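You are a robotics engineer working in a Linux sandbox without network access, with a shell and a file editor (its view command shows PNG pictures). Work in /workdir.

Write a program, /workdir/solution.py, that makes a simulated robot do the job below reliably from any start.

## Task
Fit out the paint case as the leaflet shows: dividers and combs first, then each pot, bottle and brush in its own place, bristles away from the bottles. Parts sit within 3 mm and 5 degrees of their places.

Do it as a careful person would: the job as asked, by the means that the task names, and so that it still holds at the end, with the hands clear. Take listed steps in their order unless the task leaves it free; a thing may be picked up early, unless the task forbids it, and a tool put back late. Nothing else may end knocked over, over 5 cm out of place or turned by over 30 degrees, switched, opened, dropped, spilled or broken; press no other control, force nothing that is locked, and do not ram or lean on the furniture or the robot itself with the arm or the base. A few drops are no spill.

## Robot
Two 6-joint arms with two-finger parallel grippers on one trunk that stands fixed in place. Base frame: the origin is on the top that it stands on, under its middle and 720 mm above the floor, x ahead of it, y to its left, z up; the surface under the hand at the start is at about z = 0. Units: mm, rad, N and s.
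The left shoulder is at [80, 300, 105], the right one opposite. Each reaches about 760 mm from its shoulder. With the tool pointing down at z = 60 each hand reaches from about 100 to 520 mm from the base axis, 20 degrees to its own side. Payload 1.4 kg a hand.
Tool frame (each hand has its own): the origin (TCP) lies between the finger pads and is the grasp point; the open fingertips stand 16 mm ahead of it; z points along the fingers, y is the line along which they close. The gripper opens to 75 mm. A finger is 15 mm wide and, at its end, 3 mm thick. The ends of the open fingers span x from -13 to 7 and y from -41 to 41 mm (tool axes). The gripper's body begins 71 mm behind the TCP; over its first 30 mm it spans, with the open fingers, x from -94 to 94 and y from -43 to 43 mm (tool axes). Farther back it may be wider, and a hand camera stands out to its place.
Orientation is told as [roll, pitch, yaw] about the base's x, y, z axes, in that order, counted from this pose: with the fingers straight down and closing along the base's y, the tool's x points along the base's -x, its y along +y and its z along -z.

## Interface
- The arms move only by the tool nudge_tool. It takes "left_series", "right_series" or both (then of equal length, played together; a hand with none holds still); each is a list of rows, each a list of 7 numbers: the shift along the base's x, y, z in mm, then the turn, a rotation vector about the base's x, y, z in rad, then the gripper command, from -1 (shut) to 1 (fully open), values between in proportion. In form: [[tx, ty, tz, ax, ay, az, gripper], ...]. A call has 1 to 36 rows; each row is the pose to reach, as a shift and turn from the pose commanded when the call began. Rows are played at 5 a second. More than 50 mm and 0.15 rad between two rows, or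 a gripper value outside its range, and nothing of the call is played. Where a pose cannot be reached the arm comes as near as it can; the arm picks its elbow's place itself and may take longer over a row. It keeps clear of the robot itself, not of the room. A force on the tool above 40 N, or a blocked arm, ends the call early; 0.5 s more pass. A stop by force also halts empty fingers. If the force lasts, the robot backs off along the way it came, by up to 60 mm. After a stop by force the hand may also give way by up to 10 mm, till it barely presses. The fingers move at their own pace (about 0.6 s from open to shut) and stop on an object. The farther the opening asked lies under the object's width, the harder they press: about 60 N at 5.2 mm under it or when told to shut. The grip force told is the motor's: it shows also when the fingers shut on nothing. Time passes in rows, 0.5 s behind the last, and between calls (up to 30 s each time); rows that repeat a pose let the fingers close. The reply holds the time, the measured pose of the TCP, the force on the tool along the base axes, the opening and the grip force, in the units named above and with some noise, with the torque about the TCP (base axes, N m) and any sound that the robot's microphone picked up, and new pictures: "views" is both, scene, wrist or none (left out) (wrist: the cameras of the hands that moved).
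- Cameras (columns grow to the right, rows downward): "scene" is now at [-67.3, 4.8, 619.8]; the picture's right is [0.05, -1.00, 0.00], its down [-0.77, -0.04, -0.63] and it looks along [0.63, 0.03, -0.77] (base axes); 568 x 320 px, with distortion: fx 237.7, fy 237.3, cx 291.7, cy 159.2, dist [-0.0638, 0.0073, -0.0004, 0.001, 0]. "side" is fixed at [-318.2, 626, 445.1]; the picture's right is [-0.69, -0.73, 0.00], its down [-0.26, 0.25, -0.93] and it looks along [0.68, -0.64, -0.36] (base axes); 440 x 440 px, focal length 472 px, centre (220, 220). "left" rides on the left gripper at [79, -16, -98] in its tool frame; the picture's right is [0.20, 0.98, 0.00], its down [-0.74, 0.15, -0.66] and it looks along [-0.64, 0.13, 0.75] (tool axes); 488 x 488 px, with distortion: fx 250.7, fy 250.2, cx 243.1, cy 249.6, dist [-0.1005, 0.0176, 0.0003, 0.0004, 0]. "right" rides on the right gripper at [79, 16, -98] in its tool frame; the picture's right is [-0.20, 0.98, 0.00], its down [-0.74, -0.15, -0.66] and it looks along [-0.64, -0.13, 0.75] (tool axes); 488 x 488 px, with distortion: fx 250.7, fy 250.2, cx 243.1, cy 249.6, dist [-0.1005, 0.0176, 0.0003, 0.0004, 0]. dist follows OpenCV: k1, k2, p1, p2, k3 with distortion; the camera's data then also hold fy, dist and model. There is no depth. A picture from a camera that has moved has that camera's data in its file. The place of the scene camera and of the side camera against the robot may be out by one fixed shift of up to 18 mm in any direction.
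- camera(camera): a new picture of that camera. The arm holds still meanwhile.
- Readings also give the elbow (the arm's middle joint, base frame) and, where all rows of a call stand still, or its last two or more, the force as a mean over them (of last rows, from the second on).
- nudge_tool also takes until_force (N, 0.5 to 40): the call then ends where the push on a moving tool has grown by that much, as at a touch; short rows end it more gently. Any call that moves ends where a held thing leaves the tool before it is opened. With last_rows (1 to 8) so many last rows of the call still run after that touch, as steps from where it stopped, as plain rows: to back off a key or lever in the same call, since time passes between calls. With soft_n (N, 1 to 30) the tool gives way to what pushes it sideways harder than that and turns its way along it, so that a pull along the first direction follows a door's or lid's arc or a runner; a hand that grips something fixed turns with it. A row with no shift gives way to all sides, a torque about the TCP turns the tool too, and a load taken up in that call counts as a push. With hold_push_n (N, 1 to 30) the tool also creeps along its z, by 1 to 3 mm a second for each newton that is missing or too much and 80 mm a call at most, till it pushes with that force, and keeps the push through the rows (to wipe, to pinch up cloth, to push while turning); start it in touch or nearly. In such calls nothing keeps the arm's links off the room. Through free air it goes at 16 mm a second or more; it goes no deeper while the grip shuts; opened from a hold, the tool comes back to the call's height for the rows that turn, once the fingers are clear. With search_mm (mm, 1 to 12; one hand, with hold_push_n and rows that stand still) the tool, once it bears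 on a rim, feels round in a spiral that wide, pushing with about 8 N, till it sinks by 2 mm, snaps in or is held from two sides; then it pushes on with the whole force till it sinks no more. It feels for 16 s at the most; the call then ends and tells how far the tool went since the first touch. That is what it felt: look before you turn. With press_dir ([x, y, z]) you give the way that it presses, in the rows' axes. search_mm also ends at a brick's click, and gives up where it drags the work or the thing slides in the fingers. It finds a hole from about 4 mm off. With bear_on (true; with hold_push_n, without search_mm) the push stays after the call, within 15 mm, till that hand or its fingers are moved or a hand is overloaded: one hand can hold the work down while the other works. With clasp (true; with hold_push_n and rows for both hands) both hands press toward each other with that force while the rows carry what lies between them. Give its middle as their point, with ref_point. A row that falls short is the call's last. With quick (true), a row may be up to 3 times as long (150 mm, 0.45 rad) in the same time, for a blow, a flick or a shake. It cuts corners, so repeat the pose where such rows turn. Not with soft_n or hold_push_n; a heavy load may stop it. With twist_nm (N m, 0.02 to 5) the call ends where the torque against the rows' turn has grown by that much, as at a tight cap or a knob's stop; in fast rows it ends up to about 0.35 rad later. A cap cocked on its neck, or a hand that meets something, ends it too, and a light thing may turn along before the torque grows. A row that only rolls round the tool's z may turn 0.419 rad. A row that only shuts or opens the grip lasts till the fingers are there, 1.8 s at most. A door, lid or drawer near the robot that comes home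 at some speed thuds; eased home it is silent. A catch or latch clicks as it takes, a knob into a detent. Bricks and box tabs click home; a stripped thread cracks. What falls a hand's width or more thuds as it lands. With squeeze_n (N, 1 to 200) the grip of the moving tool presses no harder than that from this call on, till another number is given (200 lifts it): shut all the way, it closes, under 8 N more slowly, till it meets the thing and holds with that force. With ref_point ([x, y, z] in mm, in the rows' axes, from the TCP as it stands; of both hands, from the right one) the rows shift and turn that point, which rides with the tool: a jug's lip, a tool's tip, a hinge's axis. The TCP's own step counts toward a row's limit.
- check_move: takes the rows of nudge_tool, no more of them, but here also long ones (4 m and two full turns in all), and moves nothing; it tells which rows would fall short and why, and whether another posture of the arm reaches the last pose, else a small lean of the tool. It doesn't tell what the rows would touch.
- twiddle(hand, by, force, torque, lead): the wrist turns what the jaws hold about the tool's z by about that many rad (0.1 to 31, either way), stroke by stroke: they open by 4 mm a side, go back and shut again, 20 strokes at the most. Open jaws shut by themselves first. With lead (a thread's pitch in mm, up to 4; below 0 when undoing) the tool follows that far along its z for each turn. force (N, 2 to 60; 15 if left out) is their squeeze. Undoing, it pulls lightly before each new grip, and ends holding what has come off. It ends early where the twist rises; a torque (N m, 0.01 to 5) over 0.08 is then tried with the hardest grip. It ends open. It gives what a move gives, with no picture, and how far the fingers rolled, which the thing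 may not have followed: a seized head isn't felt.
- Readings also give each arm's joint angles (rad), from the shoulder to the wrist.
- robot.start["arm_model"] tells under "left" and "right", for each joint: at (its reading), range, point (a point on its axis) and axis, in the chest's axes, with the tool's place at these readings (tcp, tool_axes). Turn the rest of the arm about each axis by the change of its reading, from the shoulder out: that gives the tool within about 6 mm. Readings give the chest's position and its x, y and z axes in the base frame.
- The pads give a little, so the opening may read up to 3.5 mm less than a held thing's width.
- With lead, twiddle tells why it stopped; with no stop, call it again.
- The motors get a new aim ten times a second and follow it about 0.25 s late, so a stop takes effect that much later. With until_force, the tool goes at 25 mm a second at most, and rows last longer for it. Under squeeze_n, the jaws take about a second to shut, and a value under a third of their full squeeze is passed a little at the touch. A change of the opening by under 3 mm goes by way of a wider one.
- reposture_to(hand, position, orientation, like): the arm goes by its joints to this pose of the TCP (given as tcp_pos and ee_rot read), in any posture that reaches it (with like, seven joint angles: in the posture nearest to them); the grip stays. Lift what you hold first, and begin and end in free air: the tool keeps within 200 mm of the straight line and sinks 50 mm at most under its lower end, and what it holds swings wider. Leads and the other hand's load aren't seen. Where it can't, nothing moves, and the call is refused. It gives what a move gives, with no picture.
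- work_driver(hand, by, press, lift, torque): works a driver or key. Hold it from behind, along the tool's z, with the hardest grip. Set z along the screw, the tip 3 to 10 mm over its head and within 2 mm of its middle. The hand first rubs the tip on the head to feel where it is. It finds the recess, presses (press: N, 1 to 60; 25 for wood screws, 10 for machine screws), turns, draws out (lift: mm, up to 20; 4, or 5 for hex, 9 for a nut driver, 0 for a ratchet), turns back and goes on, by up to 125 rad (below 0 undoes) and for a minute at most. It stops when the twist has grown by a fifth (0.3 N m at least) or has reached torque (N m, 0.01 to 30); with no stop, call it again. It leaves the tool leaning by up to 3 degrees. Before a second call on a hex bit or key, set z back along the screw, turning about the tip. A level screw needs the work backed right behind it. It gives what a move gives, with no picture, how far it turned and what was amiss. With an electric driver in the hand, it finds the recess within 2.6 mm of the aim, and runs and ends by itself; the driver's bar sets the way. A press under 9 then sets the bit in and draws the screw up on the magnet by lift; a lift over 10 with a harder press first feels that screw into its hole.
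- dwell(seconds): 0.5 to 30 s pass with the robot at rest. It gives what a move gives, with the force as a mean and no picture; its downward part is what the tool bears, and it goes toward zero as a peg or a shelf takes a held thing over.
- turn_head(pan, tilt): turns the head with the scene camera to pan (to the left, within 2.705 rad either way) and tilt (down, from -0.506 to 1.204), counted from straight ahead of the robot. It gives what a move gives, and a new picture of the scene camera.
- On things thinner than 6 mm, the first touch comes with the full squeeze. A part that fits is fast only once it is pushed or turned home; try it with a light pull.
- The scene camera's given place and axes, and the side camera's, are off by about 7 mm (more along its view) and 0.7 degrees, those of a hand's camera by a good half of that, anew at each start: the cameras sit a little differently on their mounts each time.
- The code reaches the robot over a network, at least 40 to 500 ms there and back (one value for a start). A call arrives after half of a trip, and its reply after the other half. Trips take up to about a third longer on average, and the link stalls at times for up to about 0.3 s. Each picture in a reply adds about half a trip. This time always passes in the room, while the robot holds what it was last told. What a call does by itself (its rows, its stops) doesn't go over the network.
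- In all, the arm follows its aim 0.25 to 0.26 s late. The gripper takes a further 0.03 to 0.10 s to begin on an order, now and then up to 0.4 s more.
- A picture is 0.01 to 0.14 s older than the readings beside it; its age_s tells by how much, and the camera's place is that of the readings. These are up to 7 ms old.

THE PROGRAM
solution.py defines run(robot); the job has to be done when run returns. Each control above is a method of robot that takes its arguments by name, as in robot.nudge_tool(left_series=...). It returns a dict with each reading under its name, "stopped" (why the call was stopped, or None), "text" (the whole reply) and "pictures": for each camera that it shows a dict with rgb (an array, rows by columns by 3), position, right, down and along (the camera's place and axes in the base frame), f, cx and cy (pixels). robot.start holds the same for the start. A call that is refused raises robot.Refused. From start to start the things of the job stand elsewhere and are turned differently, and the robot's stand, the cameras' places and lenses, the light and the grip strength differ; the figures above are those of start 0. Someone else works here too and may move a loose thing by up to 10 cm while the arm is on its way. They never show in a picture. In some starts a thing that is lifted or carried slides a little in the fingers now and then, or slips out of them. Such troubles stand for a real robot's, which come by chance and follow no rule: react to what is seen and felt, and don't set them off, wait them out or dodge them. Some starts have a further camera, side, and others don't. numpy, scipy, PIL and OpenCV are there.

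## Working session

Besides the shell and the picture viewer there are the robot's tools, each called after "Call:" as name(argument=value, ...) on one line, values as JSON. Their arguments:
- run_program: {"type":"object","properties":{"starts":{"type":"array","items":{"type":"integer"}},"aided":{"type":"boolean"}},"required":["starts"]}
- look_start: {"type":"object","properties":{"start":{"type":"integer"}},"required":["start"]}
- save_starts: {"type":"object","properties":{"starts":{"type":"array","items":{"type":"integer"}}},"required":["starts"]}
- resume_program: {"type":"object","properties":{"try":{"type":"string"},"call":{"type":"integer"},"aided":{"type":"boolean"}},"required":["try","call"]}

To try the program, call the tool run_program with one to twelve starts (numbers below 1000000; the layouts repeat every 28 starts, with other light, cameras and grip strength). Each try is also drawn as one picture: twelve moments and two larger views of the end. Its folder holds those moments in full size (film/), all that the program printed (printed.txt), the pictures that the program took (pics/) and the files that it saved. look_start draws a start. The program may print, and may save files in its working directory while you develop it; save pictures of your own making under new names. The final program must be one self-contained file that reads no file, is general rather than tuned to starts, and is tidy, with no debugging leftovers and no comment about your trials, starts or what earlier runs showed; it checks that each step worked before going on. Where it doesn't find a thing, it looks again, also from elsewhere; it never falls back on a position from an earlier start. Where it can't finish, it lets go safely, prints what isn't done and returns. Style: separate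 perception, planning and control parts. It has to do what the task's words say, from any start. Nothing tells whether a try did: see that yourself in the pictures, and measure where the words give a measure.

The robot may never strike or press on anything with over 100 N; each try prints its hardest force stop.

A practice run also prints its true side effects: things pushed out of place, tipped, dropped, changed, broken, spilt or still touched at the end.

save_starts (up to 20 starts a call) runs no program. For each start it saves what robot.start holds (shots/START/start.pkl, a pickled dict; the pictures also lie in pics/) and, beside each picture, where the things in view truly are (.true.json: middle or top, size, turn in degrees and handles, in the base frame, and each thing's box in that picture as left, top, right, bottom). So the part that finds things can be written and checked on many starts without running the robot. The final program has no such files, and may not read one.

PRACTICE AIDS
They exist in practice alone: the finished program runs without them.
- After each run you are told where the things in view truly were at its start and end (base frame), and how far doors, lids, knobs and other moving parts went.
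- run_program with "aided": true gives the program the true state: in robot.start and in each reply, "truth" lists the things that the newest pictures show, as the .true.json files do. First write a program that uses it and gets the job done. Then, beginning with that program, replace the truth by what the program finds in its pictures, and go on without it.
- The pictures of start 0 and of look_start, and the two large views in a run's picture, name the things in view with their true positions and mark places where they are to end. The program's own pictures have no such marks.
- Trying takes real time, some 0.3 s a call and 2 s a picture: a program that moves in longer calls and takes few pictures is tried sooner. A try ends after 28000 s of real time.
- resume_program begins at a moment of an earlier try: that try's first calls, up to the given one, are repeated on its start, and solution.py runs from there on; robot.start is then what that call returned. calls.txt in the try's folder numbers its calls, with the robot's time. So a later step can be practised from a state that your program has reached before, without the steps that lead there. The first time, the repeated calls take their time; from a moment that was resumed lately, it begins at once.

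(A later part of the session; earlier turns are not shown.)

```bash
cd /workdir; mkdir -p dev v; cat > dev/ov.py <<'E'
import pickle,json,glob,numpy as np,cv2,os
for s in range(32):
    d=pickle.load(open(f'shots/{s}/start.pkl','rb'))
    th={}
    for f in glob.glob(f'shots/{s}/pics/*.true.json'):
        for t in json.load(open(f))['things']:
            th[(t['name'],tuple(t['centre']))]=t
    print('==',s,list(d['pictures']),d['head pan, tilt'],d['left_tcp_pos'],d['right_tcp_pos'],d['pictures']['scene']['position'],d['pictures']['scene']['f'],d['pictures']['left']['f'])
    print('; '.join(f"{k[0].replace(' paint pot','')} {int(t['centre'][0])},{int(t['centre'][1])}"+(f"@{int(t['yaw'])}" if 'pot' not in k[0] and 'bottle' not in k[0] else '') for k,t in sorted(th.items())))
for g in range(4):
    ims=[]
    for s in range(g*8,g*8+8):
        im=cv2.imread(f'shots/{s}/pics/000_scene.png'); im=cv2.resize(im,None,fx=1.5,fy=1.5,interpolation=cv2.INTER_CUBIC)
        cv2.putText(im,str(s),(5,25),0,1,(0,255,255),2); ims.append(im)
    cv2.imwrite(f'v/ov{g}.png',np.vstack([np.hstack(ims[i:i+2]) for i in range(0,8,2)]))
E
python3 dev/ov.py
```

```text
== 0 ['scene', 'right', 'left', 'side'] [0.052, 0.885] [397.0, 295.7, 117.7] [398.2, -295.7, 123.0] [-67.3   4.8 619.8] 237.7 250.7
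blue 126,-194; brush comb 111,72@-2; brush comb 112,-105@3; green 427,-404; long divider 189,43@-93; oil bottle 436,-216; orange 167,-374; purple 345,-276; red 178,-274; short divider 426,330@-84; short divider 430,294@-84; short divider 434,258@-84; short divider 438,222@-84; short divider 443,187@-84; wooden paint case 383,7@-88; yellow 239,-142
== 1 ['scene', 'right', 'left', 'side'] [0.593, 1.021] [395.9, 295.8, 115.1] [396.8, -296.3, 120.7] [-92.   45.9 608. ] 237.3 250.7
blue 448,-21; brush comb 250,376@5; brush comb 318,117@-127; green 435,64; long divider 197,239@-86; oil bottle 340,21; orange 248,-140; purple 314,-124; red 129,173; short divider 403,538@-101; short divider 409,573@-101; short divider 416,608@-101; short divider 423,644@-101; short divider 429,679@-101; wooden paint case 379,325@-92; yellow 380,-57
== 2 ['scene', 'right', 'left', 'side'] [0.466, 1.129] [398.2, 295.7, 128.8] [399.2, -296.6, 127.8] [-95.4  32.4 599.7] 237.8 250.7
blue 329,-14; brush comb 229,291@-4; brush comb 240,130@0; green 229,-235; long divider 200,149@-91; oil bottle 414,-205; orange 535,-99; purple 505,-180; red 252,-111; short divider 412,559@-83; short divider 416,523@-83; short divider 420,487@-83; short divider 425,451@-83; short divider 429,416@-83; wooden paint case 368,196@-94; yellow 128,75
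== 3 ['scene', 'right', 'left', 'side'] [-0.518, 1.005] [397.7, 295.2, 108.8] [398.4, -295.9, 120.1] [-87.6 -41.2 609.3] 250.0 250.7
blue 261,-502; brush comb 232,-201@-165; brush comb 238,-23@0; green 388,-320; long divider 151,-123@-80; oil bottle 222,-307; orange 364,-402; purple 125,-522; red 253,-408; short divider 400,86@-90; short divider 400,122@-90; short divider 400,158@-90; short divider 400,194@-90; short divider 400,230@-90; wooden paint case 365,-111@-91; yellow 481,-525
== 4 ['scene', 'right', 'left', 'side'] [0.262, 1.138] [396.8, 295.9, 129.5] [396.1, -295.6, 125.3] [-91.   18.5 599. ] 229.1 250.7
blue 42,-164; brush comb 108,30@24; brush comb 183,308@3; green 419,-179; long divider 153,149@-90; oil bottle 12,147; orange 336,-65; purple 109,-130; red 259,-59; short divider 368,599@-79; short divider 375,564@-79; short divider 381,529@-79; short divider 388,493@-79; short divider 395,458@-79; wooden paint case 324,229@-86; yellow 348,18
== 5 ['scene', 'right', 'left', 'side'] [0.328, 0.949] [396.9, 296.1, 116.3] [396.5, -296.4, 121.7] [-76.7  28.3 614.1] 264.5 250.7
blue 256,-68; brush comb 117,46@69; brush comb 238,361@4; green 570,39; long divider 183,232@-81; oil bottle 132,-118; orange 385,-59; purple 254,135; red 77,136; short divider 394,672@-79; short divider 401,637@-79; short divider 408,601@-79; short divider 416,566@-79; short divider 423,531@-79; wooden paint case 367,319@-91; yellow 320,-31
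== 6 ['scene', 'right', 'left', 'side'] [0.021, 1.033] [396.7, 295.8, 115.5] [397.3, -296.0, 120.7] [-79.1   1.6 607. ] 241.5 250.7
blue 185,-155; brush comb 217,188@-24; brush comb 241,33@23; green 391,-297; long divider 150,135@-85; oil bottle 278,-307; orange 203,-93; purple 524,-175; red 122,-60; short divider 424,489@-83; short divider 428,453@-83; short divider 432,417@-83; short divider 436,382@-83; short divider 441,346@-83; wooden paint case 382,91@-91; yellow 36,-130
== 7 ['scene', 'right', 'left', 'side'] [0.41, 0.97] [396.4, 295.5, 114.8] [397.9, -295.7, 119.9] [-80.9  34.5 612.2] 267.6 250.7
blue 479,-37; brush comb 80,135@-36; brush comb 236,166@-10; green 229,-24; long divider 177,152@-89; oil bottle 370,-114; orange 147,-62; purple 364,-17; red 234,-158; short divider 414,486@-89; short divider 414,522@-89; short divider 415,378@-89; short divider 415,414@-89; short divider 415,450@-89; wooden paint case 371,200@-90; yellow 224,-88
== 8 ['scene', 'right', 'left', 'side'] [0.246, 1.005] [221.6, 509.0, 114.0] [399.0, -296.5, 126.7] [-79.1  20.3 609.4] 278.7 250.7
blue 477,-232; brush comb 220,102@-16; brush comb 266,-170@73; green 377,-273; long divider 166,121@-96; oil bottle 253,-65; orange 96,-41; purple 136,-149; red 189,-83; short divider 402,355@-103; short divider 410,391@-103; short divider 418,426@-103; short divider 426,461@-103; short divider 434,496@-103; wooden paint case 378,124@-94; yellow 276,-302
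== 9 ['scene', 'right', 'left', 'side'] [0.557, 1.028] [85.3, 641.5, 126.6] [398.7, -296.5, 126.4] [-90.9  43.1 607.5] 226.2 250.7
blue 367,124; brush comb 242,484@4; brush comb 256,362@179; green 163,179; long divider 180,386@-88; oil bottle 433,131; orange 294,131; purple 122,409; red 234,248; short divider 446,785@-80; short divider 452,749@-80; short divider 459,714@-80; short divider 465,678@-80; short divider 472,643@-80; wooden paint case 381,372@-92; yellow 234,-12
== 10 ['scene', 'right', 'left', 'side'] [-0.122, 1.066] [395.8, 296.2, 115.2] [397.4, -296.6, 120.7] [-82.6  -9.6 604.3] 290.7 250.7
blue 44,-127; brush comb 172,-407@25; brush comb 240,20@0; green 245,-472; long divider 172,-87@-106; oil bottle 179,-262; orange 491,-454; purple 392,-366; red 274,-292; short divider 437,203@-120; short divider 456,234@-120; short divider 474,265@-120; short divider 492,296@-120; short divider 510,327@-120; wooden paint case 363,-46@-91; yellow 408,-264
== 11 ['scene', 'right', 'left', 'side'] [-0.199, 1.068] [398.0, 295.1, 105.5] [397.6, -296.5, 120.5] [-83.7 -15.4 604.2] 229.7 250.7
blue 364,-528; brush comb 233,-214@8; brush comb 243,-40@5; green 266,-426; long divider 183,-204@-86; oil bottle 176,-520; orange 150,-443; purple 500,-415; red 238,-299; short divider 397,81@-93; short divider 399,117@-93; short divider 401,153@-93; short divider 403,189@-93; short divider 405,225@-93; wooden paint case 385,-154@-89; yellow 108,-150
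== 12 ['scene', 'right', 'left', 'side'] [-0.157, 1.058] [396.8, 295.7, 119.2] [397.8, -296.0, 120.7] [-82.1 -12.4 605.1] 228.8 250.7
blue 164,-328; brush comb 42,-103@-9; brush comb 253,9@-1; green 171,-240; long divider 156,-43@-93; oil bottle 459,-208; orange 227,-180; purple 339,-283; red 294,-347; short divider 472,228@-97; short divider 476,264@-97; short divider 481,300@-97; short divider 485,335@-97; short divider 489,371@-97; wooden paint case 371,0@-90; yellow 208,-403
== 13 ['scene', 'right', 'left', 'side'] [0.508, 0.977] [398.2, 295.9, 129.0] [398.5, -295.6, 127.6] [-85.2  41.6 611.6] 248.5 250.7
blue 96,57; brush comb 227,328@2; brush comb 366,-3@59; green 283,-47; long divider 199,182@-90; oil bottle 121,-63; orange 378,-117; purple 284,-142; red 142,-200; short divider 446,590@-77; short divider 455,555@-77; short divider 463,520@-77; short divider 471,485@-77; short divider 479,450@-77; wooden paint case 376,218@-91; yellow 131,-124
== 14 ['scene', 'right', 'left', 'side'] [0.065, 0.99] [393.3, 296.1, 109.2] [398.0, -296.0, 120.6] [-75.5   5.4 610.7] 228.0 250.7
blue 296,-177; brush comb 70,83@65; brush comb 238,102@-1; green 163,-170; long divider 188,50@-90; oil bottle 377,-337; orange 519,-235; purple 174,-304; red 228,-112; short divider 392,315@-110; short divider 405,349@-110; short divider 417,382@-110; short divider 430,416@-110; short divider 442,450@-110; wooden paint case 372,33@-88; yellow 100,-88
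== 15 ['scene', 'right', 'left', 'side'] [0.323, 1.014] [188.4, 627.8, 112.0] [398.7, -296.1, 120.3] [-81.7  26.3 608.6] 231.0 250.7
blue 265,-97; brush comb 232,260@176; brush comb 233,138@6; green 339,-87; long divider 167,206@-106; oil bottle 372,-21; orange 66,153; purple 223,-179; red 308,20; short divider 391,421@-106; short divider 401,456@-106; short divider 411,490@-106; short divider 420,525@-106; short divider 430,560@-106; wooden paint case 366,215@-94; yellow 129,-64
== 16 ['scene', 'right', 'left', 'side'] [0.03, 0.984] [395.8, 296.1, 117.6] [397.1, -295.9, 120.7] [-74.9   2.4 611.2] 241.2 250.7
blue 423,-270; brush comb 233,9@-1; brush comb 237,168@-167; green 370,-344; long divider 163,136@-92; oil bottle 126,-80; orange 256,-267; purple 360,-128; red 64,-150; short divider 413,499@-71; short divider 425,465@-71; short divider 437,431@-71; short divider 448,397@-71; short divider 460,363@-71; wooden paint case 374,83@-87; yellow 444,-144
== 17 ['scene', 'right', 'left', 'side'] [0.237, 1.04] [396.9, 295.4, 130.1] [397.6, -296.3, 126.7] [-81.9  19.  606.4] 269.2 250.7
blue 204,-202; brush comb 239,5@2; brush comb 242,216@-1; green 265,-170; long divider 196,141@-93; oil bottle 84,99; orange 364,-335; purple 489,-138; red 456,-323; short divider 398,470@-79; short divider 405,435@-79; short divider 413,399@-79; short divider 420,364@-79; short divider 427,329@-79; wooden paint case 369,120@-91; yellow 407,-136
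== 18 ['scene', 'right', 'left', 'side'] [0.291, 1.164] [188.8, 628.2, 112.6] [397.1, -296.0, 120.9] [-94.   19.7 597.2] 236.8 250.7
blue 108,-163; brush comb 124,183@122; brush comb 249,280@178; green 254,-21; long divider 204,201@-87; oil bottle 257,-118; orange 502,-95; purple 115,31; red 461,-151; short divider 406,441@-100; short divider 412,477@-100; short divider 418,512@-100; short divider 424,548@-100; short divider 430,583@-100; wooden paint case 380,195@-93; yellow 423,-39
== 19 ['scene', 'right', 'left', 'side'] [0.316, 1.058] [397.9, 295.9, 118.8] [395.2, -296.1, 123.3] [-85.2  24.5 605. ] 239.7 250.7
blue 64,153; brush comb 217,-2@34; brush comb 237,329@-20; green 136,-42; long divider 152,206@-92; oil bottle 424,-137; orange 379,40; purple 347,-155; red 232,120; short divider 402,406@-99; short divider 408,442@-99; short divider 414,477@-99; short divider 419,513@-99; short divider 425,548@-99; wooden paint case 382,227@-91; yellow 89,-114
== 20 ['scene', 'right', 'left', 'side'] [0.222, 1.04] [398.0, 295.9, 122.4] [398.3, -296.4, 127.1] [-81.6  17.7 606.5] 264.4 250.7
blue 116,-60; brush comb 252,-88@-151; brush comb 254,139@169; green 407,-167; long divider 183,118@-88; oil bottle 149,-275; orange 313,-206; purple 123,92; red 131,-135; short divider 398,464@-80; short divider 405,428@-80; short divider 411,393@-80; short divider 418,358@-80; short divider 424,322@-80; wooden paint case 387,120@-91; yellow 337,-133
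== 21 ['scene', 'right', 'left', 'side'] [0.478, 1.075] [188.4, 627.8, 113.0] [396.9, -295.6, 120.9] [-91.4  35.6 603.7] 236.2 250.7
blue 385,-38; brush comb 86,129@-19; brush comb 239,245@174; green 102,-35; long divider 190,184@-89; oil bottle 237,89; orange 317,19; purple 265,-51; red 361,-126; short divider 448,581@-84; short divider 452,545@-84; short divider 456,510@-84; short divider 460,474@-84; short divider 464,438@-84; wooden paint case 372,222@-90; yellow 91,-140
== 22 ['scene', 'right', 'left', 'side'] [0.286, 1.051] [397.1, 296.1, 115.6] [396.7, -296.3, 121.3] [-83.8  22.5 605.6] 246.4 250.7
blue 506,-133; brush comb 157,-88@-100; brush comb 331,378@5; green 571,-173; long divider 194,120@-94; oil bottle 143,-18; orange 337,-219; purple 372,-110; red 247,-118; short divider 400,519@-78; short divider 408,484@-78; short divider 416,449@-78; short divider 423,414@-78; short divider 431,379@-78; wooden paint case 385,155@-91; yellow 60,113
== 23 ['scene', 'right', 'left', 'side'] [-0.264, 1.045] [393.9, 296.5, 116.4] [397.0, -295.7, 121.9] [-83.  -20.7 606. ] 282.4 250.7
blue 429,-312; brush comb 205,2@-5; brush comb 227,-135@15; green 304,-533; long divider 155,-72@-84; oil bottle 224,-371; orange 154,-279; purple 65,-83; red 354,-399; short divider 406,306@-79; short divider 413,270@-79; short divider 420,235@-79; short divider 427,200@-79; short divider 434,164@-79; wooden paint case 366,-103@-91; yellow 208,-473
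== 24 ['scene', 'right', 'left', 'side'] [0.195, 1.068] [188.1, 628.5, 113.3] [397.6, -295.8, 120.6] [-83.5  15.1 604.3] 244.4 250.7
blue 424,-212; brush comb 32,120@-68; brush comb 177,247@-4; green 282,-184; long divider 138,150@-90; oil bottle 342,-105; orange 158,-165; purple 207,-61; red 52,-150; short divider 349,505@-82; short divider 354,469@-82; short divider 359,433@-82; short divider 364,398@-82; short divider 370,362@-82; wooden paint case 316,150@-83; yellow 173,-240
== 25 ['scene', 'right', 'left', 'side'] [-0.12, 0.984] [397.8, 295.6, 115.5] [397.2, -295.6, 120.5] [-75.5 -10.2 611. ] 240.9 250.7
blue 118,-27; brush comb 229,-80@20; brush comb 243,54@-5; green 391,-345; long divider 184,62@-92; oil bottle 203,-321; orange 184,-186; purple 312,-239; red 520,-283; short divider 415,379@-74; short divider 425,344@-74; short divider 435,310@-74; short divider 445,275@-74; short divider 455,241@-74; wooden paint case 373,5@-86; yellow 125,-93
== 26 ['scene', 'right', 'left', 'side'] [0.283, 1.147] [396.9, 295.6, 115.2] [396.6, -296.1, 120.6] [-92.3  19.7 598.3] 242.3 250.7
blue 288,-215; brush comb 96,75@-47; brush comb 117,-138@173; green 228,-315; long divider 198,140@-104; oil bottle 136,-53; orange 378,-148; purple 360,-319; red 351,-258; short divider 408,367@-121; short divider 427,398@-121; short divider 446,429@-121; short divider 464,460@-121; short divider 483,491@-121; wooden paint case 344,118@-90; yellow 572,-198
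== 27 ['scene', 'right', 'left', 'side'] [-0.281, 0.99] [396.4, 295.6, 115.4] [396.9, -295.9, 120.6] [-78.5 -23.5 610.7] 268.2 250.7
blue 317,-377; brush comb 222,-319@-179; brush comb 232,-54@-1; green 126,-447; long divider 191,-128@-91; oil bottle 389,-447; orange 315,-500; purple 462,-492; red 226,-424; short divider 396,263@-74; short divider 406,229@-74; short divider 416,194@-74; short divider 426,160@-74; short divider 436,125@-74; wooden paint case 371,-100@-90; yellow 274,-289
== 28 ['scene', 'right', 'left', 'side'] [-0.082, 1.157] [396.8, 295.6, 117.2] [398.3, -295.5, 122.8] [-90.7  -5.7 597.6] 229.0 250.7
blue 126,-194; brush comb 111,72@-2; brush comb 112,-105@3; green 427,-404; long divider 189,43@-93; oil bottle 436,-216; orange 167,-374; purple 345,-276; red 178,-274; short divider 426,330@-84; short divider 430,294@-84; short divider 434,258@-84; short divider 438,222@-84; short divider 443,187@-84; wooden paint case 383,7@-88; yellow 239,-142
== 29 ['scene', 'right', 'left', 'side'] [0.246, 0.96] [396.2, 295.8, 115.0] [397.1, -296.2, 120.5] [-75.5  21.3 613.2] 286.9 250.7
blue 448,-21; brush comb 250,376@5; brush comb 318,117@-127; green 435,64; long divider 197,239@-86; oil bottle 340,21; orange 248,-140; purple 314,-124; red 129,173; short divider 403,538@-101; short divider 409,573@-101; short divider 416,608@-101; short divider 423,644@-101; short divider 429,679@-101; wooden paint case 379,325@-92; yellow 380,-57
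== 30 ['scene', 'right', 'left', 'side'] [0.272, 0.993] [398.3, 295.9, 128.7] [399.2, -296.5, 127.6] [-78.7  22.8 610.4] 242.2 250.7
blue 329,-14; brush comb 229,291@-4; brush comb 240,130@0; green 229,-235; long divider 200,149@-91; oil bottle 414,-205; orange 535,-99; purple 505,-180; red 252,-111; short divider 412,559@-83; short divider 416,523@-83; short divider 420,487@-83; short divider 425,451@-83; short divider 429,416@-83; wooden paint case 368,196@-94; yellow 128,75
== 31 ['scene', 'right', 'left', 'side'] [-0.527, 1.019] [397.4, 295.3, 108.6] [398.5, -295.7, 120.2] [-89.  -41.3 608.1] 237.9 250.7
blue 261,-502; brush comb 232,-201@-165; brush comb 238,-23@0; green 388,-320; long divider 151,-123@-80; oil bottle 222,-307; orange 364,-402; purple 125,-522; red 253,-408; short divider 400,86@-90; short divider 400,122@-90; short divider 400,158@-90; short divider 400,194@-90; short divider 400,230@-90; wooden paint case 365,-111@-91; yellow 481,-525
```

View /workdir/v/ov0.png

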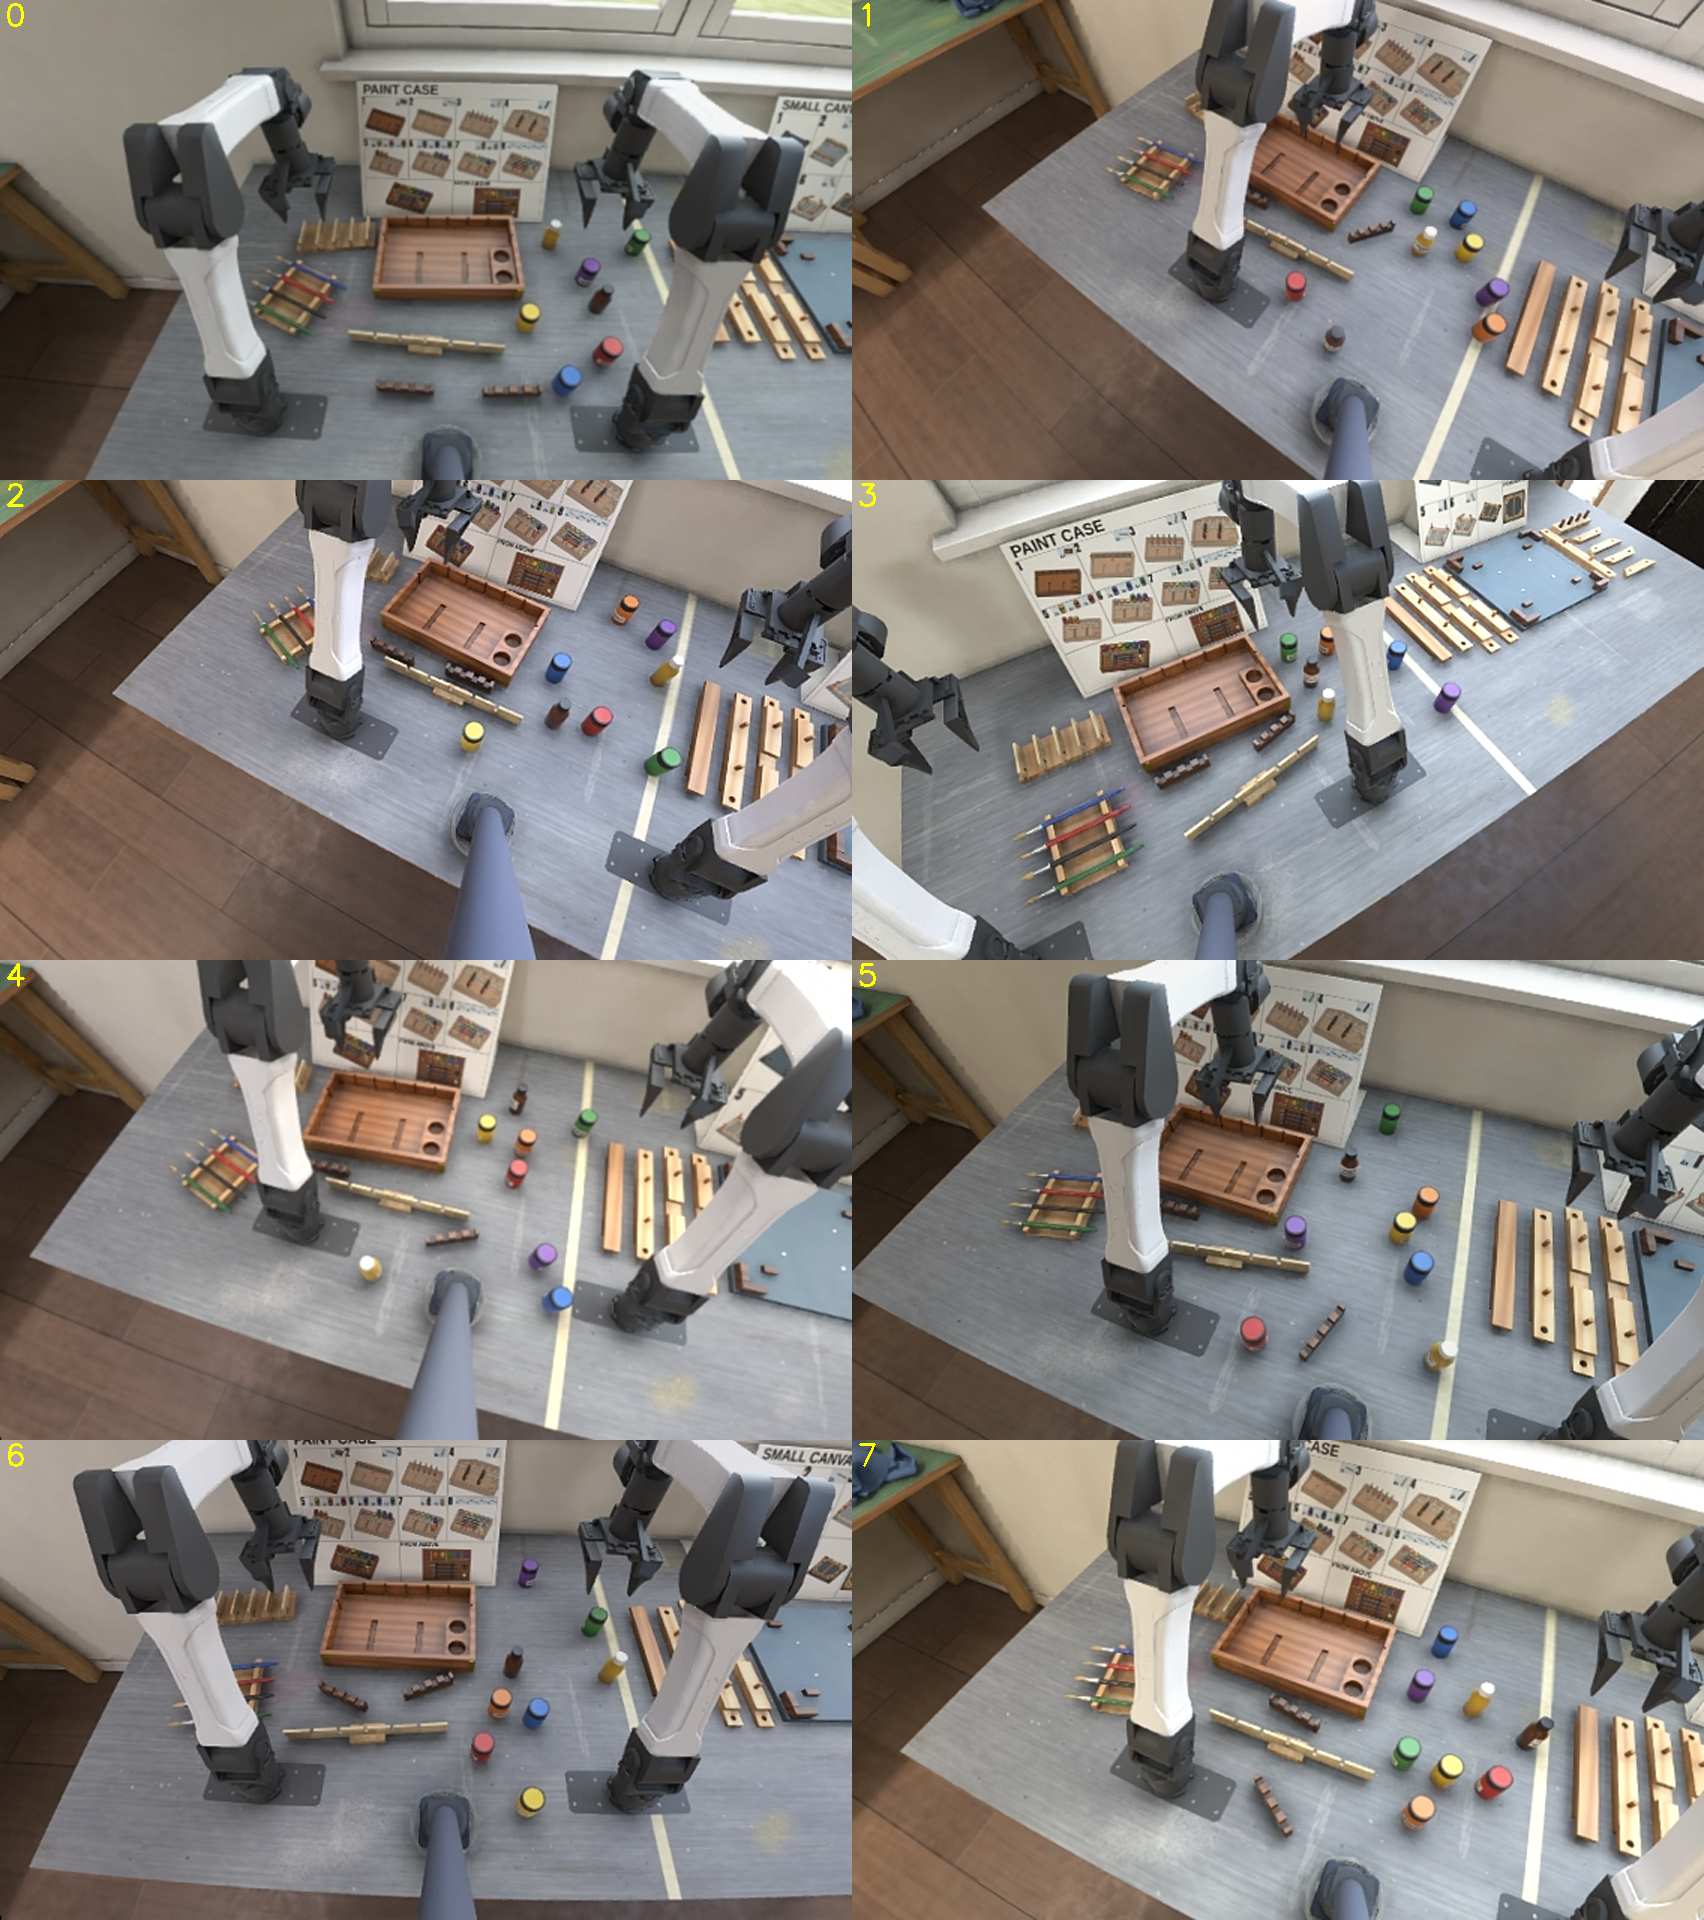

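View /workdir/v/ov1.png

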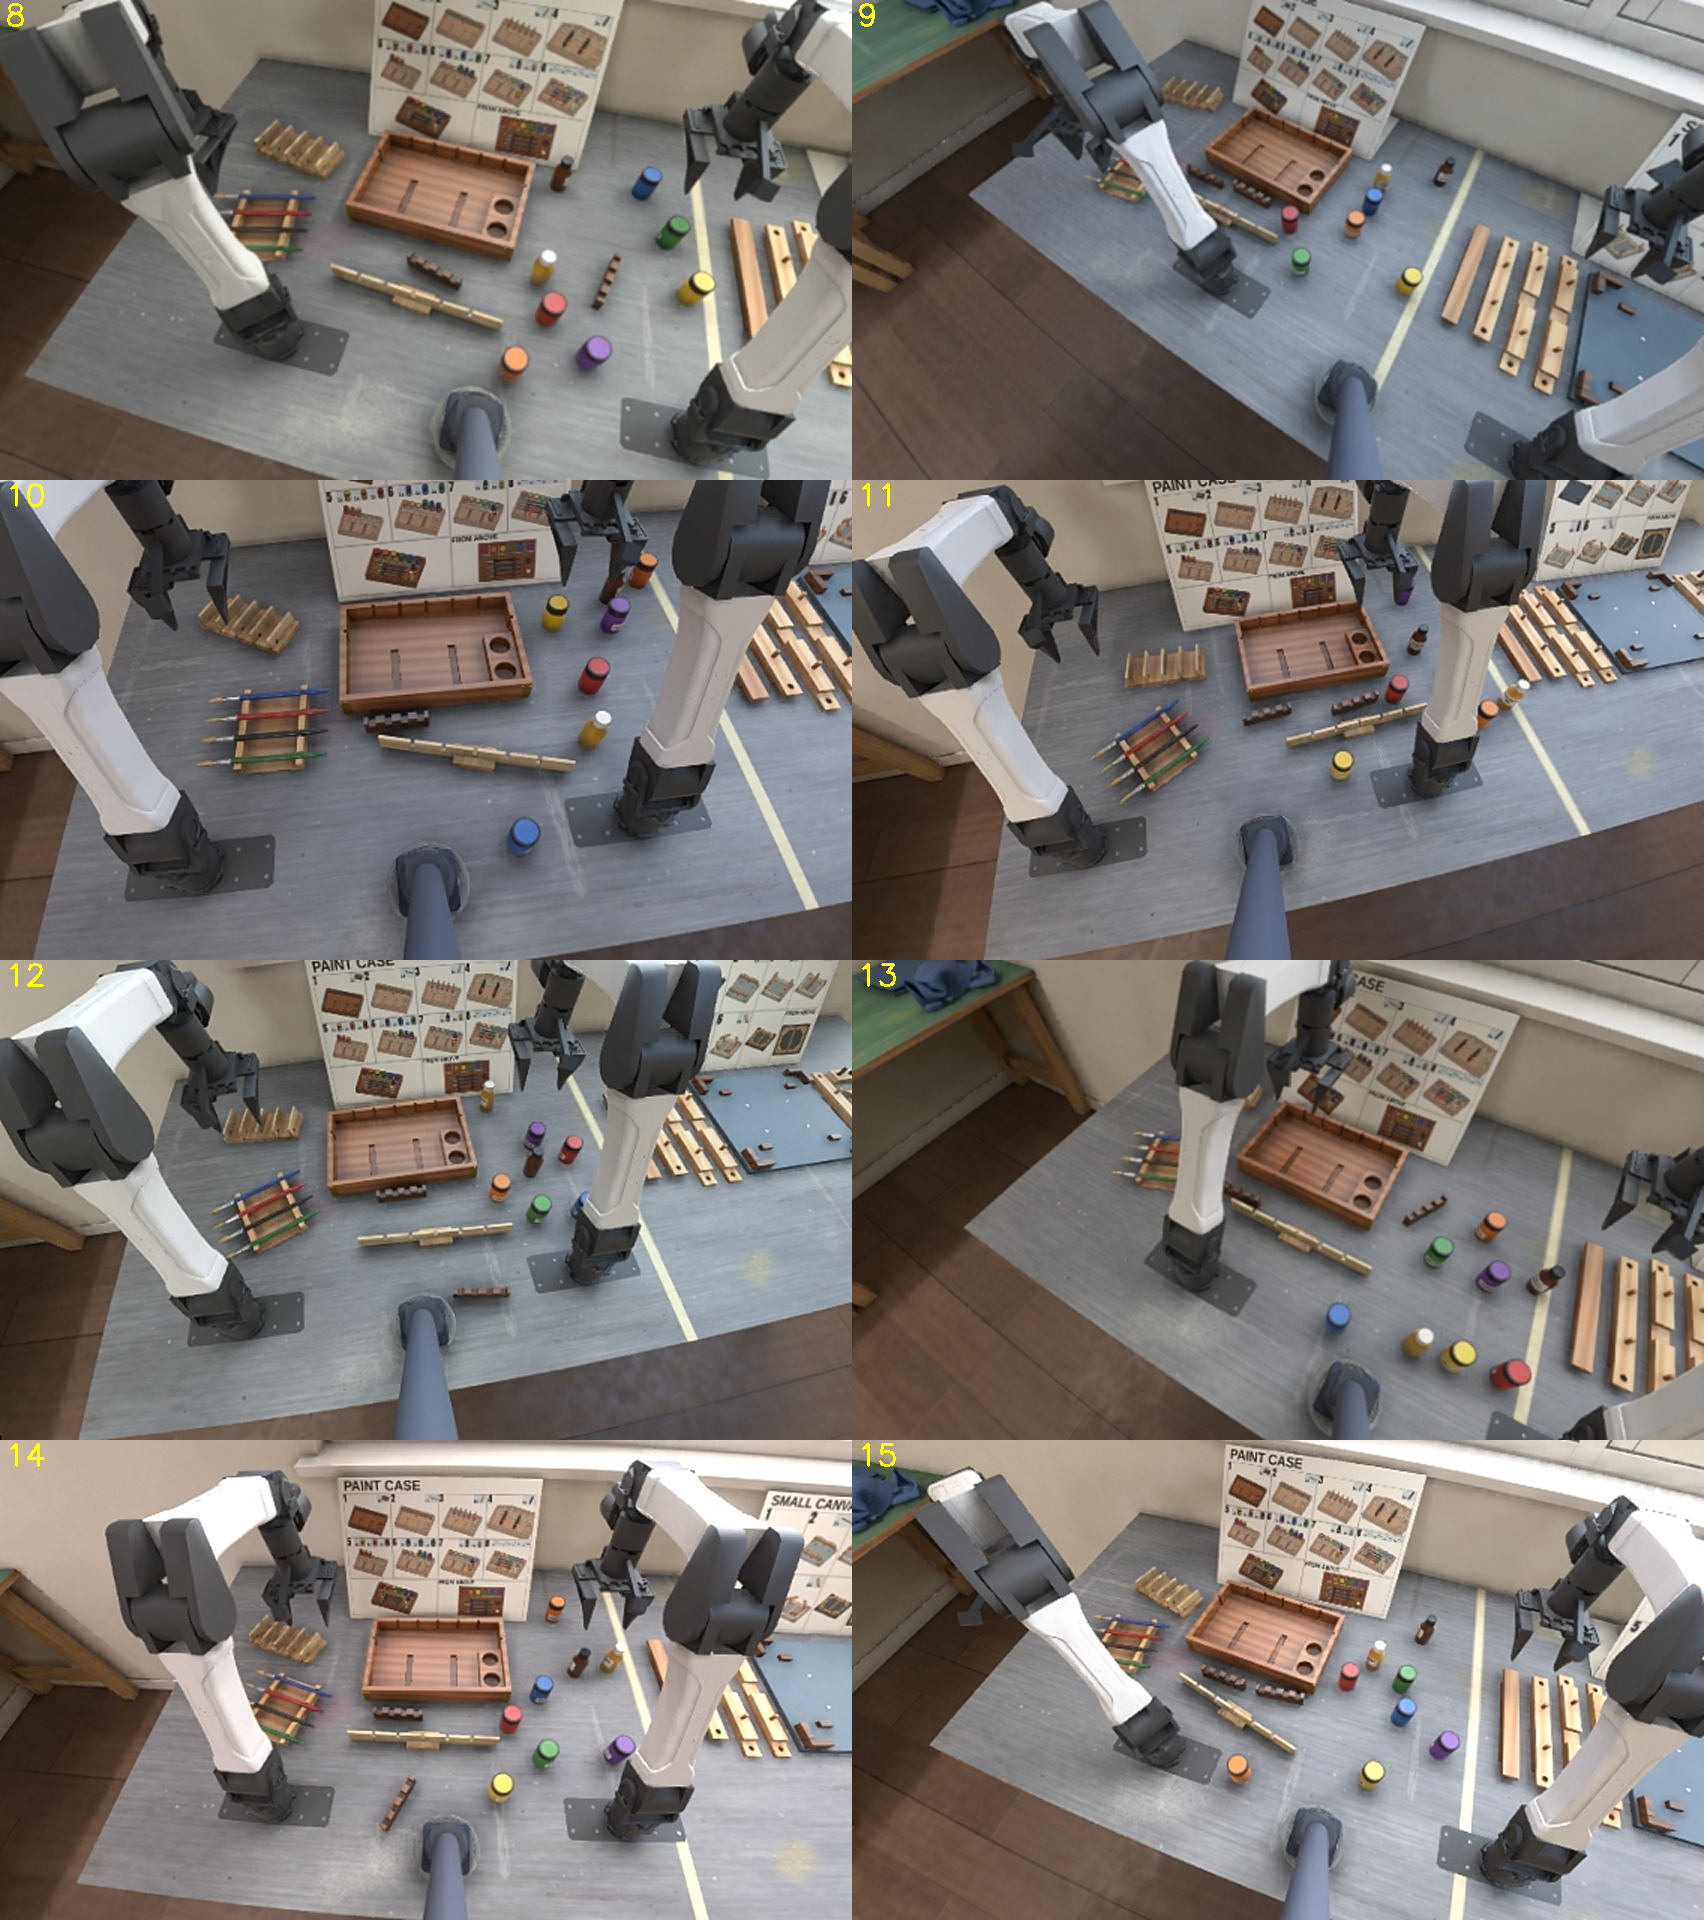

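```bash
cd /workdir; cat > solution.py <<'E'
import numpy as np, pickle
from scipy.spatial.transform import Rotation as Rot
R0=np.diag([-1.,1,-1])
LOG=[]
class A:
    def __init__(s,robot):
        s.r=robot; s.last=robot.start; s.g={'left':1,'right':1}
    def pose(s,h):
        return np.array(s.last[h+'_tcp_pos']), Rot.from_euler('xyz',s.last[h+'_ee_rot'])
    def rec(s,tag,r):
        s.last=r; LOG.append((tag,r)); return r
    def move(s,h,p,rpy,views=None,g=None,hold=2):
        if g is not None: s.g[h]=g
        p0,r0=s.pose(h); d=np.array(p)-p0; rv=(Rot.from_euler('xyz',rpy)*r0.inv()).as_rotvec()
        n=int(max(np.linalg.norm(d)/30,np.linalg.norm(rv)/0.12))+1
        rows=[list(d*k/n)+list(rv*k/n)+[s.g[h]] for k in range(1,n+1)]
        rows+= [rows[-1]]*hold
        kw={h+'_series':rows}
        if views: kw['views']=views
        r=s.rec((h,p,rpy),s.r.nudge_tool(**kw))
        print(h,p,rpy,'->',r[h+'_tcp_pos'],r[h+'_ee_rot'],r[h+'_contact_force'],r['stopped'],r['time'])
        return r
def run(robot):
    a=A(robot)
    print(robot.start['text'])
    r=a.move('left',[380,100,200],[0,-0.9,0],'wrist'); print(r['text'])
    a.move('left',[470,110,230],[0,-1.2,0],'wrist')
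    a.move('left',[500,110,230],[0,-1.2,0],'wrist')
    a.move('left',[500,0,230],[0,-1.2,0],'wrist')
    a.move('left',[500,-60,230],[0,-1.2,0],'wrist')
    a.move('left',[500,-60,160],[0,-1.1,0],'wrist')
    a.move('left',[500,0,160],[0,-1.1,0],'wrist')
    a.move('left',[500,110,160],[0,-1.1,0],'wrist')
    a.move('left',[500,-50,110],[0,-0.7,0],'wrist')
    a.move('left',[440,20,140],[0,0,0],'wrist')
    a.move('left',[440,100,80],[0,0,0],'wrist')
    a.move('left',[460,10,80],[0,-0.3,0],'wrist')
    a.move('left',[400,-70,80],[0,0,0],'wrist')
    a.move('left',[380,-110,80],[0,0,-1.4],'wrist')
    a.move('left',[380,0,80],[0,0,0],'wrist')
    a.move('left',[400,140,80],[0,0,1.2],'wrist')
    a.move('left',[450,260,70],[0,0,0],'wrist')
    a.move('left',[430,260,70],[0,0,1.4],'wrist')
    a.move('left',[300,320,110],[0,0,0],'wrist')
    a.move('left',[250,100,110],[0,0,-0.6],'wrist')
    a.move('left',[210,40,70],[0,0,0],'wrist')
    a.move('left',[140,70,70],[0,0,-0.3],'wrist')
    a.move('left',[110,50,70],[0,0,-1.5],'wrist')
    print(robot.check_move(left_series=[[0,0,300,0,0,0,1]])['text'])
    pickle.dump(LOG,open('log.pkl','wb'))
E
```

```text
(no output)
```

Call:
run_program(starts=[0], aided=true)

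```text
start 0: the program ran to its end; ended at 48 s after 24 calls; force stops 0; side effects: none; picture: runs/004_start0/film.png
truly, at the start (base frame, mm): wooden paint case middle [383.0, 7.0, 22.0], turned -88.0 degrees; long divider middle [189.0, 43.0, 20.0], turned -93.0 degrees; short divider middle [426.0, 330.0, 20.0], turned -84.0 degrees; short divider middle [430.0, 294.0, 20.0], turned -84.0 degrees; short divider middle [434.0, 258.0, 20.0], turned -84.0 degrees; short divider middle [438.0, 222.0, 20.0], turned -84.0 degrees; short divider middle [443.0, 187.0, 20.0], turned -84.0 degrees; brush comb middle [111.0, 72.0, 15.0], turned -2.0 degrees; brush comb middle [112.0, -105.0, 15.0], turned 3.0 degrees; red paint pot middle [178.0, -274.0, 28.0], turned -89.0 degrees; orange paint pot middle [167.0, -374.0, 28.0], turned 99.0 degrees; yellow paint pot middle [239.0, -142.0, 28.0], turned 76.0 degrees; green paint pot middle [427.0, -404.0, 28.0], turned 171.0 degrees; blue paint pot middle [126.0, -194.0, 28.0], turned 4.0 degrees; purple paint pot middle [345.0, -276.0, 28.0], turned -94.0 degrees; oil bottle middle [436.0, -216.0, 37.0], turned 24.0 degrees
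truly, at the end (base frame, mm): wooden paint case middle [383.0, 7.0, 22.0], turned -88.0 degrees; long divider middle [189.0, 43.0, 20.0], turned -93.0 degrees; short divider middle [426.0, 330.0, 20.0], turned -84.0 degrees; short divider middle [430.0, 294.0, 20.0], turned -84.0 degrees; short divider middle [434.0, 258.0, 20.0], turned -84.0 degrees; short divider middle [438.0, 222.0, 20.0], turned -84.0 degrees; short divider middle [443.0, 187.0, 20.0], turned -84.0 degrees; brush comb middle [111.0, 72.0, 15.0], turned -2.0 degrees; brush comb middle [112.0, -105.0, 15.0], turned 3.0 degrees; red paint pot middle [178.0, -274.0, 28.0], turned -89.0 degrees; orange paint pot middle [167.0, -374.0, 28.0], turned 99.0 degrees; yellow paint pot middle [239.0, -142.0, 28.0], turned 76.0 degrees; green paint pot middle [427.0, -404.0, 28.0], turned 171.0 degrees; blue paint pot middle [126.0, -194.0, 28.0], turned 4.0 degrees; purple paint pot middle [345.0, -276.0, 28.0], turned -94.0 degrees; oil bottle middle [436.0, -216.0, 37.0], turned 24.0 degrees
 [470, 110, 230] [0, -1.2, 0] -> [468.5, 111.3, 235.5] [-0.014, -1.217, 0.016] [0.2, -1.1, 0.3] None 4.4
left [500, 110, 230] [0, -1.2, 0] -> [498.6, 110.3, 226.5] [0.007, -1.197, -0.003] [-0.5, 0.6, -1.3] None 5.8
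left [500, 0, 230] [0, -1.2, 0] -> [502.0, 1.7, 231.2] [-0.003, -1.199, -0.005] [-0.5, 0.5, 0.2] None 7.6
left [500, -60, 230] [0, -1.2, 0] -> [499.7, -60.5, 230.7] [-0.016, -1.201, 0.007] [-1.1, 0.7, -0.5] None 9.3
left [500, -60, 160] [0, -1.1, 0] -> [499.7, -61.3, 166.1] [0.016, -1.112, -0.005] [0.1, 0.7, 0.0] None 11.0
left [500, 0, 160] [0, -1.1, 0] -> [501.7, -1.3, 148.9] [0.009, -1.085, 0.0] [0.8, -1.2, 0.3] None 12.6
left [500, 110, 160] [0, -1.1, 0] -> [498.8, 110.5, 159.8] [0.004, -1.096, 0.0] [1.0, -0.6, 0.9] None 14.4
left [500, -50, 110] [0, -0.7, 0] -> [501.5, -47.1, 117.3] [-0.007, -0.716, 0.001] [-2.2, 2.4, -1.4] None 16.6
left [440, 20, 140] [0, 0, 0] -> [483.9, -30.9, 120.9] [-0.011, -0.523, -0.005] [-1.7, 1.2, 0.4] None 17.7
left [440, 100, 80] [0, 0, 0] -> [438.5, 101.6, 71.4] [0.017, 0.016, 0.007] [-0.8, 0.4, -0.8] None 19.8
left [460, 10, 80] [0, -0.3, 0] -> [459.0, 9.6, 86.8] [-0.012, -0.302, -0.007] [-0.8, 0.4, 0.1] None 21.6
left [400, -70, 80] [0, 0, 0] -> [449.6, -15.7, 85.6] [-0.023, -0.253, -0.002] [-0.9, 1.5, 0.3] None 22.6
left [380, -110, 80] [0, 0, -1.4] -> [441.6, -15.0, 75.7] [0.005, -0.22, -0.054] [0.1, -0.1, -0.1] None 23.4
left [380, 0, 80] [0, 0, 0] -> [380.2, 0.6, 81.1] [0.002, 0.0, -0.01] [1.9, -0.7, 0.0] None 25.0
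left [400, 140, 80] [0, 0, 1.2] -> [397.6, 138.0, 82.5] [-0.007, -0.007, 1.19] [0.6, -0.3, -0.4] None 28.2
left [450, 260, 70] [0, 0, 0] -> [448.5, 258.6, 75.9] [-0.001, -0.005, 0.014] [-0.7, 0.8, -1.6] None 31.2
left [430, 260, 70] [0, 0, 1.4] -> [431.8, 260.2, 64.4] [0.007, 0.009, 1.388] [0.9, -0.5, 0.6] None 34.6
left [300, 320, 110] [0, 0, 0] -> [302.5, 320.5, 111.8] [-0.009, 0.002, 0.017] [1.3, -0.3, 0.9] None 38.0
left [250, 100, 110] [0, 0, -0.6] -> [245.6, 100.6, 110.6] [-0.007, -0.001, -0.609] [-0.9, 0.9, -0.7] None 40.7
left [210, 40, 70] [0, 0, 0] -> [212.7, 40.8, 72.5] [-0.002, 0.0, 0.0] [-1.1, 0.2, 0.4] None 42.9
left [140, 70, 70] [0, 0, -0.3] -> [140.2, 68.9, 68.2] [0.005, 0.003, -0.287] [1.2, 0.0, 0.9] None 44.5
left [110, 50, 70] [0, 0, -1.5] -> [109.7, 51.6, 70.2] [0.003, -0.005, -1.498] [0.3, 1.0, 0.2] None 47.7
left hand would fall short: row 1 (row 1: joint 4 at its end (1 is at the shoulder); short by 191.0 mm and 0.0 rad; no clear posture reaches the last pose from here)
```

```bash
cd /workdir; ls runs/004_start0 runs/004_start0/pics | head -80; head -32 runs/004_start0/printed.txt; head -5 runs/004_start0/calls.txt | cut -c1-400; cat > dev/mont.py <<'E'
import sys,cv2,numpy as np
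out=sys.argv[1]; cols=int(sys.argv[2]); sc=float(sys.argv[3]); rot=int(sys.argv[4]); fs=sys.argv[5:]
ims=[]
for f in fs:
    im=cv2.imread(f)
    if rot: im=im[::-1,::-1].copy()
    im=cv2.resize(im,None,fx=sc,fy=sc,interpolation=cv2.INTER_CUBIC if sc>1 else cv2.INTER_AREA)
    cv2.putText(im,f.split('/')[-1][:-4],(3,14),0,.5,(0,255,255),1); ims.append(im)
H=max(i.shape[0] for i in ims);W=max(i.shape[1] for i in ims)
ims=[cv2.copyMakeBorder(i,0,H-i.shape[0],0,W-i.shape[1],0) for i in ims]
while len(ims)%cols: ims.append(ims[0]*0)
cv2.imwrite(out,np.vstack([np.hstack(ims[i:i+cols]) for i in range(0,len(ims),cols)]))
E
python3 dev/mont.py v/a.png 3 1.2 1 $(ls runs/004_start0/pics/*left.png | sed -n 2,10p)
```

```text
runs/004_start0:
calls.txt
film
film.png
log.pkl
pics
printed.txt
solution.py

runs/004_start0/pics:
000_left.json
000_left.png
000_right.json
000_right.png
000_scene.json
000_scene.png
000_side.json
000_side.png
001_left.json
001_left.png
002_left.json
002_left.png
003_left.json
003_left.png
005_left.json
005_left.png
006_left.json
006_left.png
007_left.json
007_left.png
009_left.json
009_left.png
010_left.json
010_left.png
011_left.json
011_left.png
013_left.json
013_left.png
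014_left.json
014_left.png
015_left.json
015_left.png
016_left.json
016_left.png
018_left.json
018_left.png
019_left.json
019_left.png
020_left.json
020_left.png
022_left.json
022_left.png
023_left.json
023_left.png
025_left.json
025_left.png
026_left.json
026_left.png
028_left.json
028_left.png
029_left.json
029_left.png
030_left.json
030_left.png
time: 0.0
left_tcp_pos: [397.0, 295.7, 117.7]
left_ee_rot: [-0.007, 0.016, 0.0]
left_contact_force: [-0.9, 0.9, 0.6]
left_ft_torque: [0.0, 0.0, -0.01]
left_width: 74.9
left_grasp_force: 0.0
left_joint angles: [0.007, 0.443, 0.0, 1.314, 1.401, 1.564, 0.009]
left_elbow: [192.1, 298.2, 344.7]
right_tcp_pos: [398.2, -295.7, 123.0]
right_ee_rot: [0.007, 0.019, 0.0]
right_contact_force: [0.2, 0.1, 0.2]
right_ft_torque: [0.0, -0.03, 0.0]
right_width: 74.9
right_grasp_force: 0.1
right_joint angles: [0.009, 0.452, 0.0, 1.281, 1.428, 1.564, 0.009]
right_elbow: [194.4, -298.5, 342.2]
chest position: [0.1, -0.0, 105.0]
chest axes: [[1.0, 0.0, 0.0], [0.0, 1.0, 0.0], [0.0, 0.0, 1.0]]
head pan, tilt: [0.052, 0.885]
left [380, 100, 200] [0, -0.9, 0] -> [380.5, 98.5, 198.5] [0.0, -0.888, -0.003] [0.3, 0.2, 0.8] None 2.6
time: 2.6
left_tcp_pos: [380.5, 98.5, 198.5]
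left_ee_rot: [0.0, -0.888, -0.003]
left_contact_force: [0.3, 0.2, 0.8]
left_mean force: [0.41, -0.37, 0.02]
left_ft_torque: [0.0, 0.02, 0.02]
left_width: 74.9
left_grasp_force: 0.1
left_joint angles: [0.744, -0.089, 0.0, 1.803, 0.689, 2.122, 0.522]
left_elbow: [58.7, 304.9, 366.8]
right_tcp_pos: [398.3, -295.5, 122.9]
1 2.6 s nudge_tool
2 4.4 s nudge_tool
3 5.8 s nudge_tool
4 7.6 s nudge_tool
5 9.3 s nudge_tool
```

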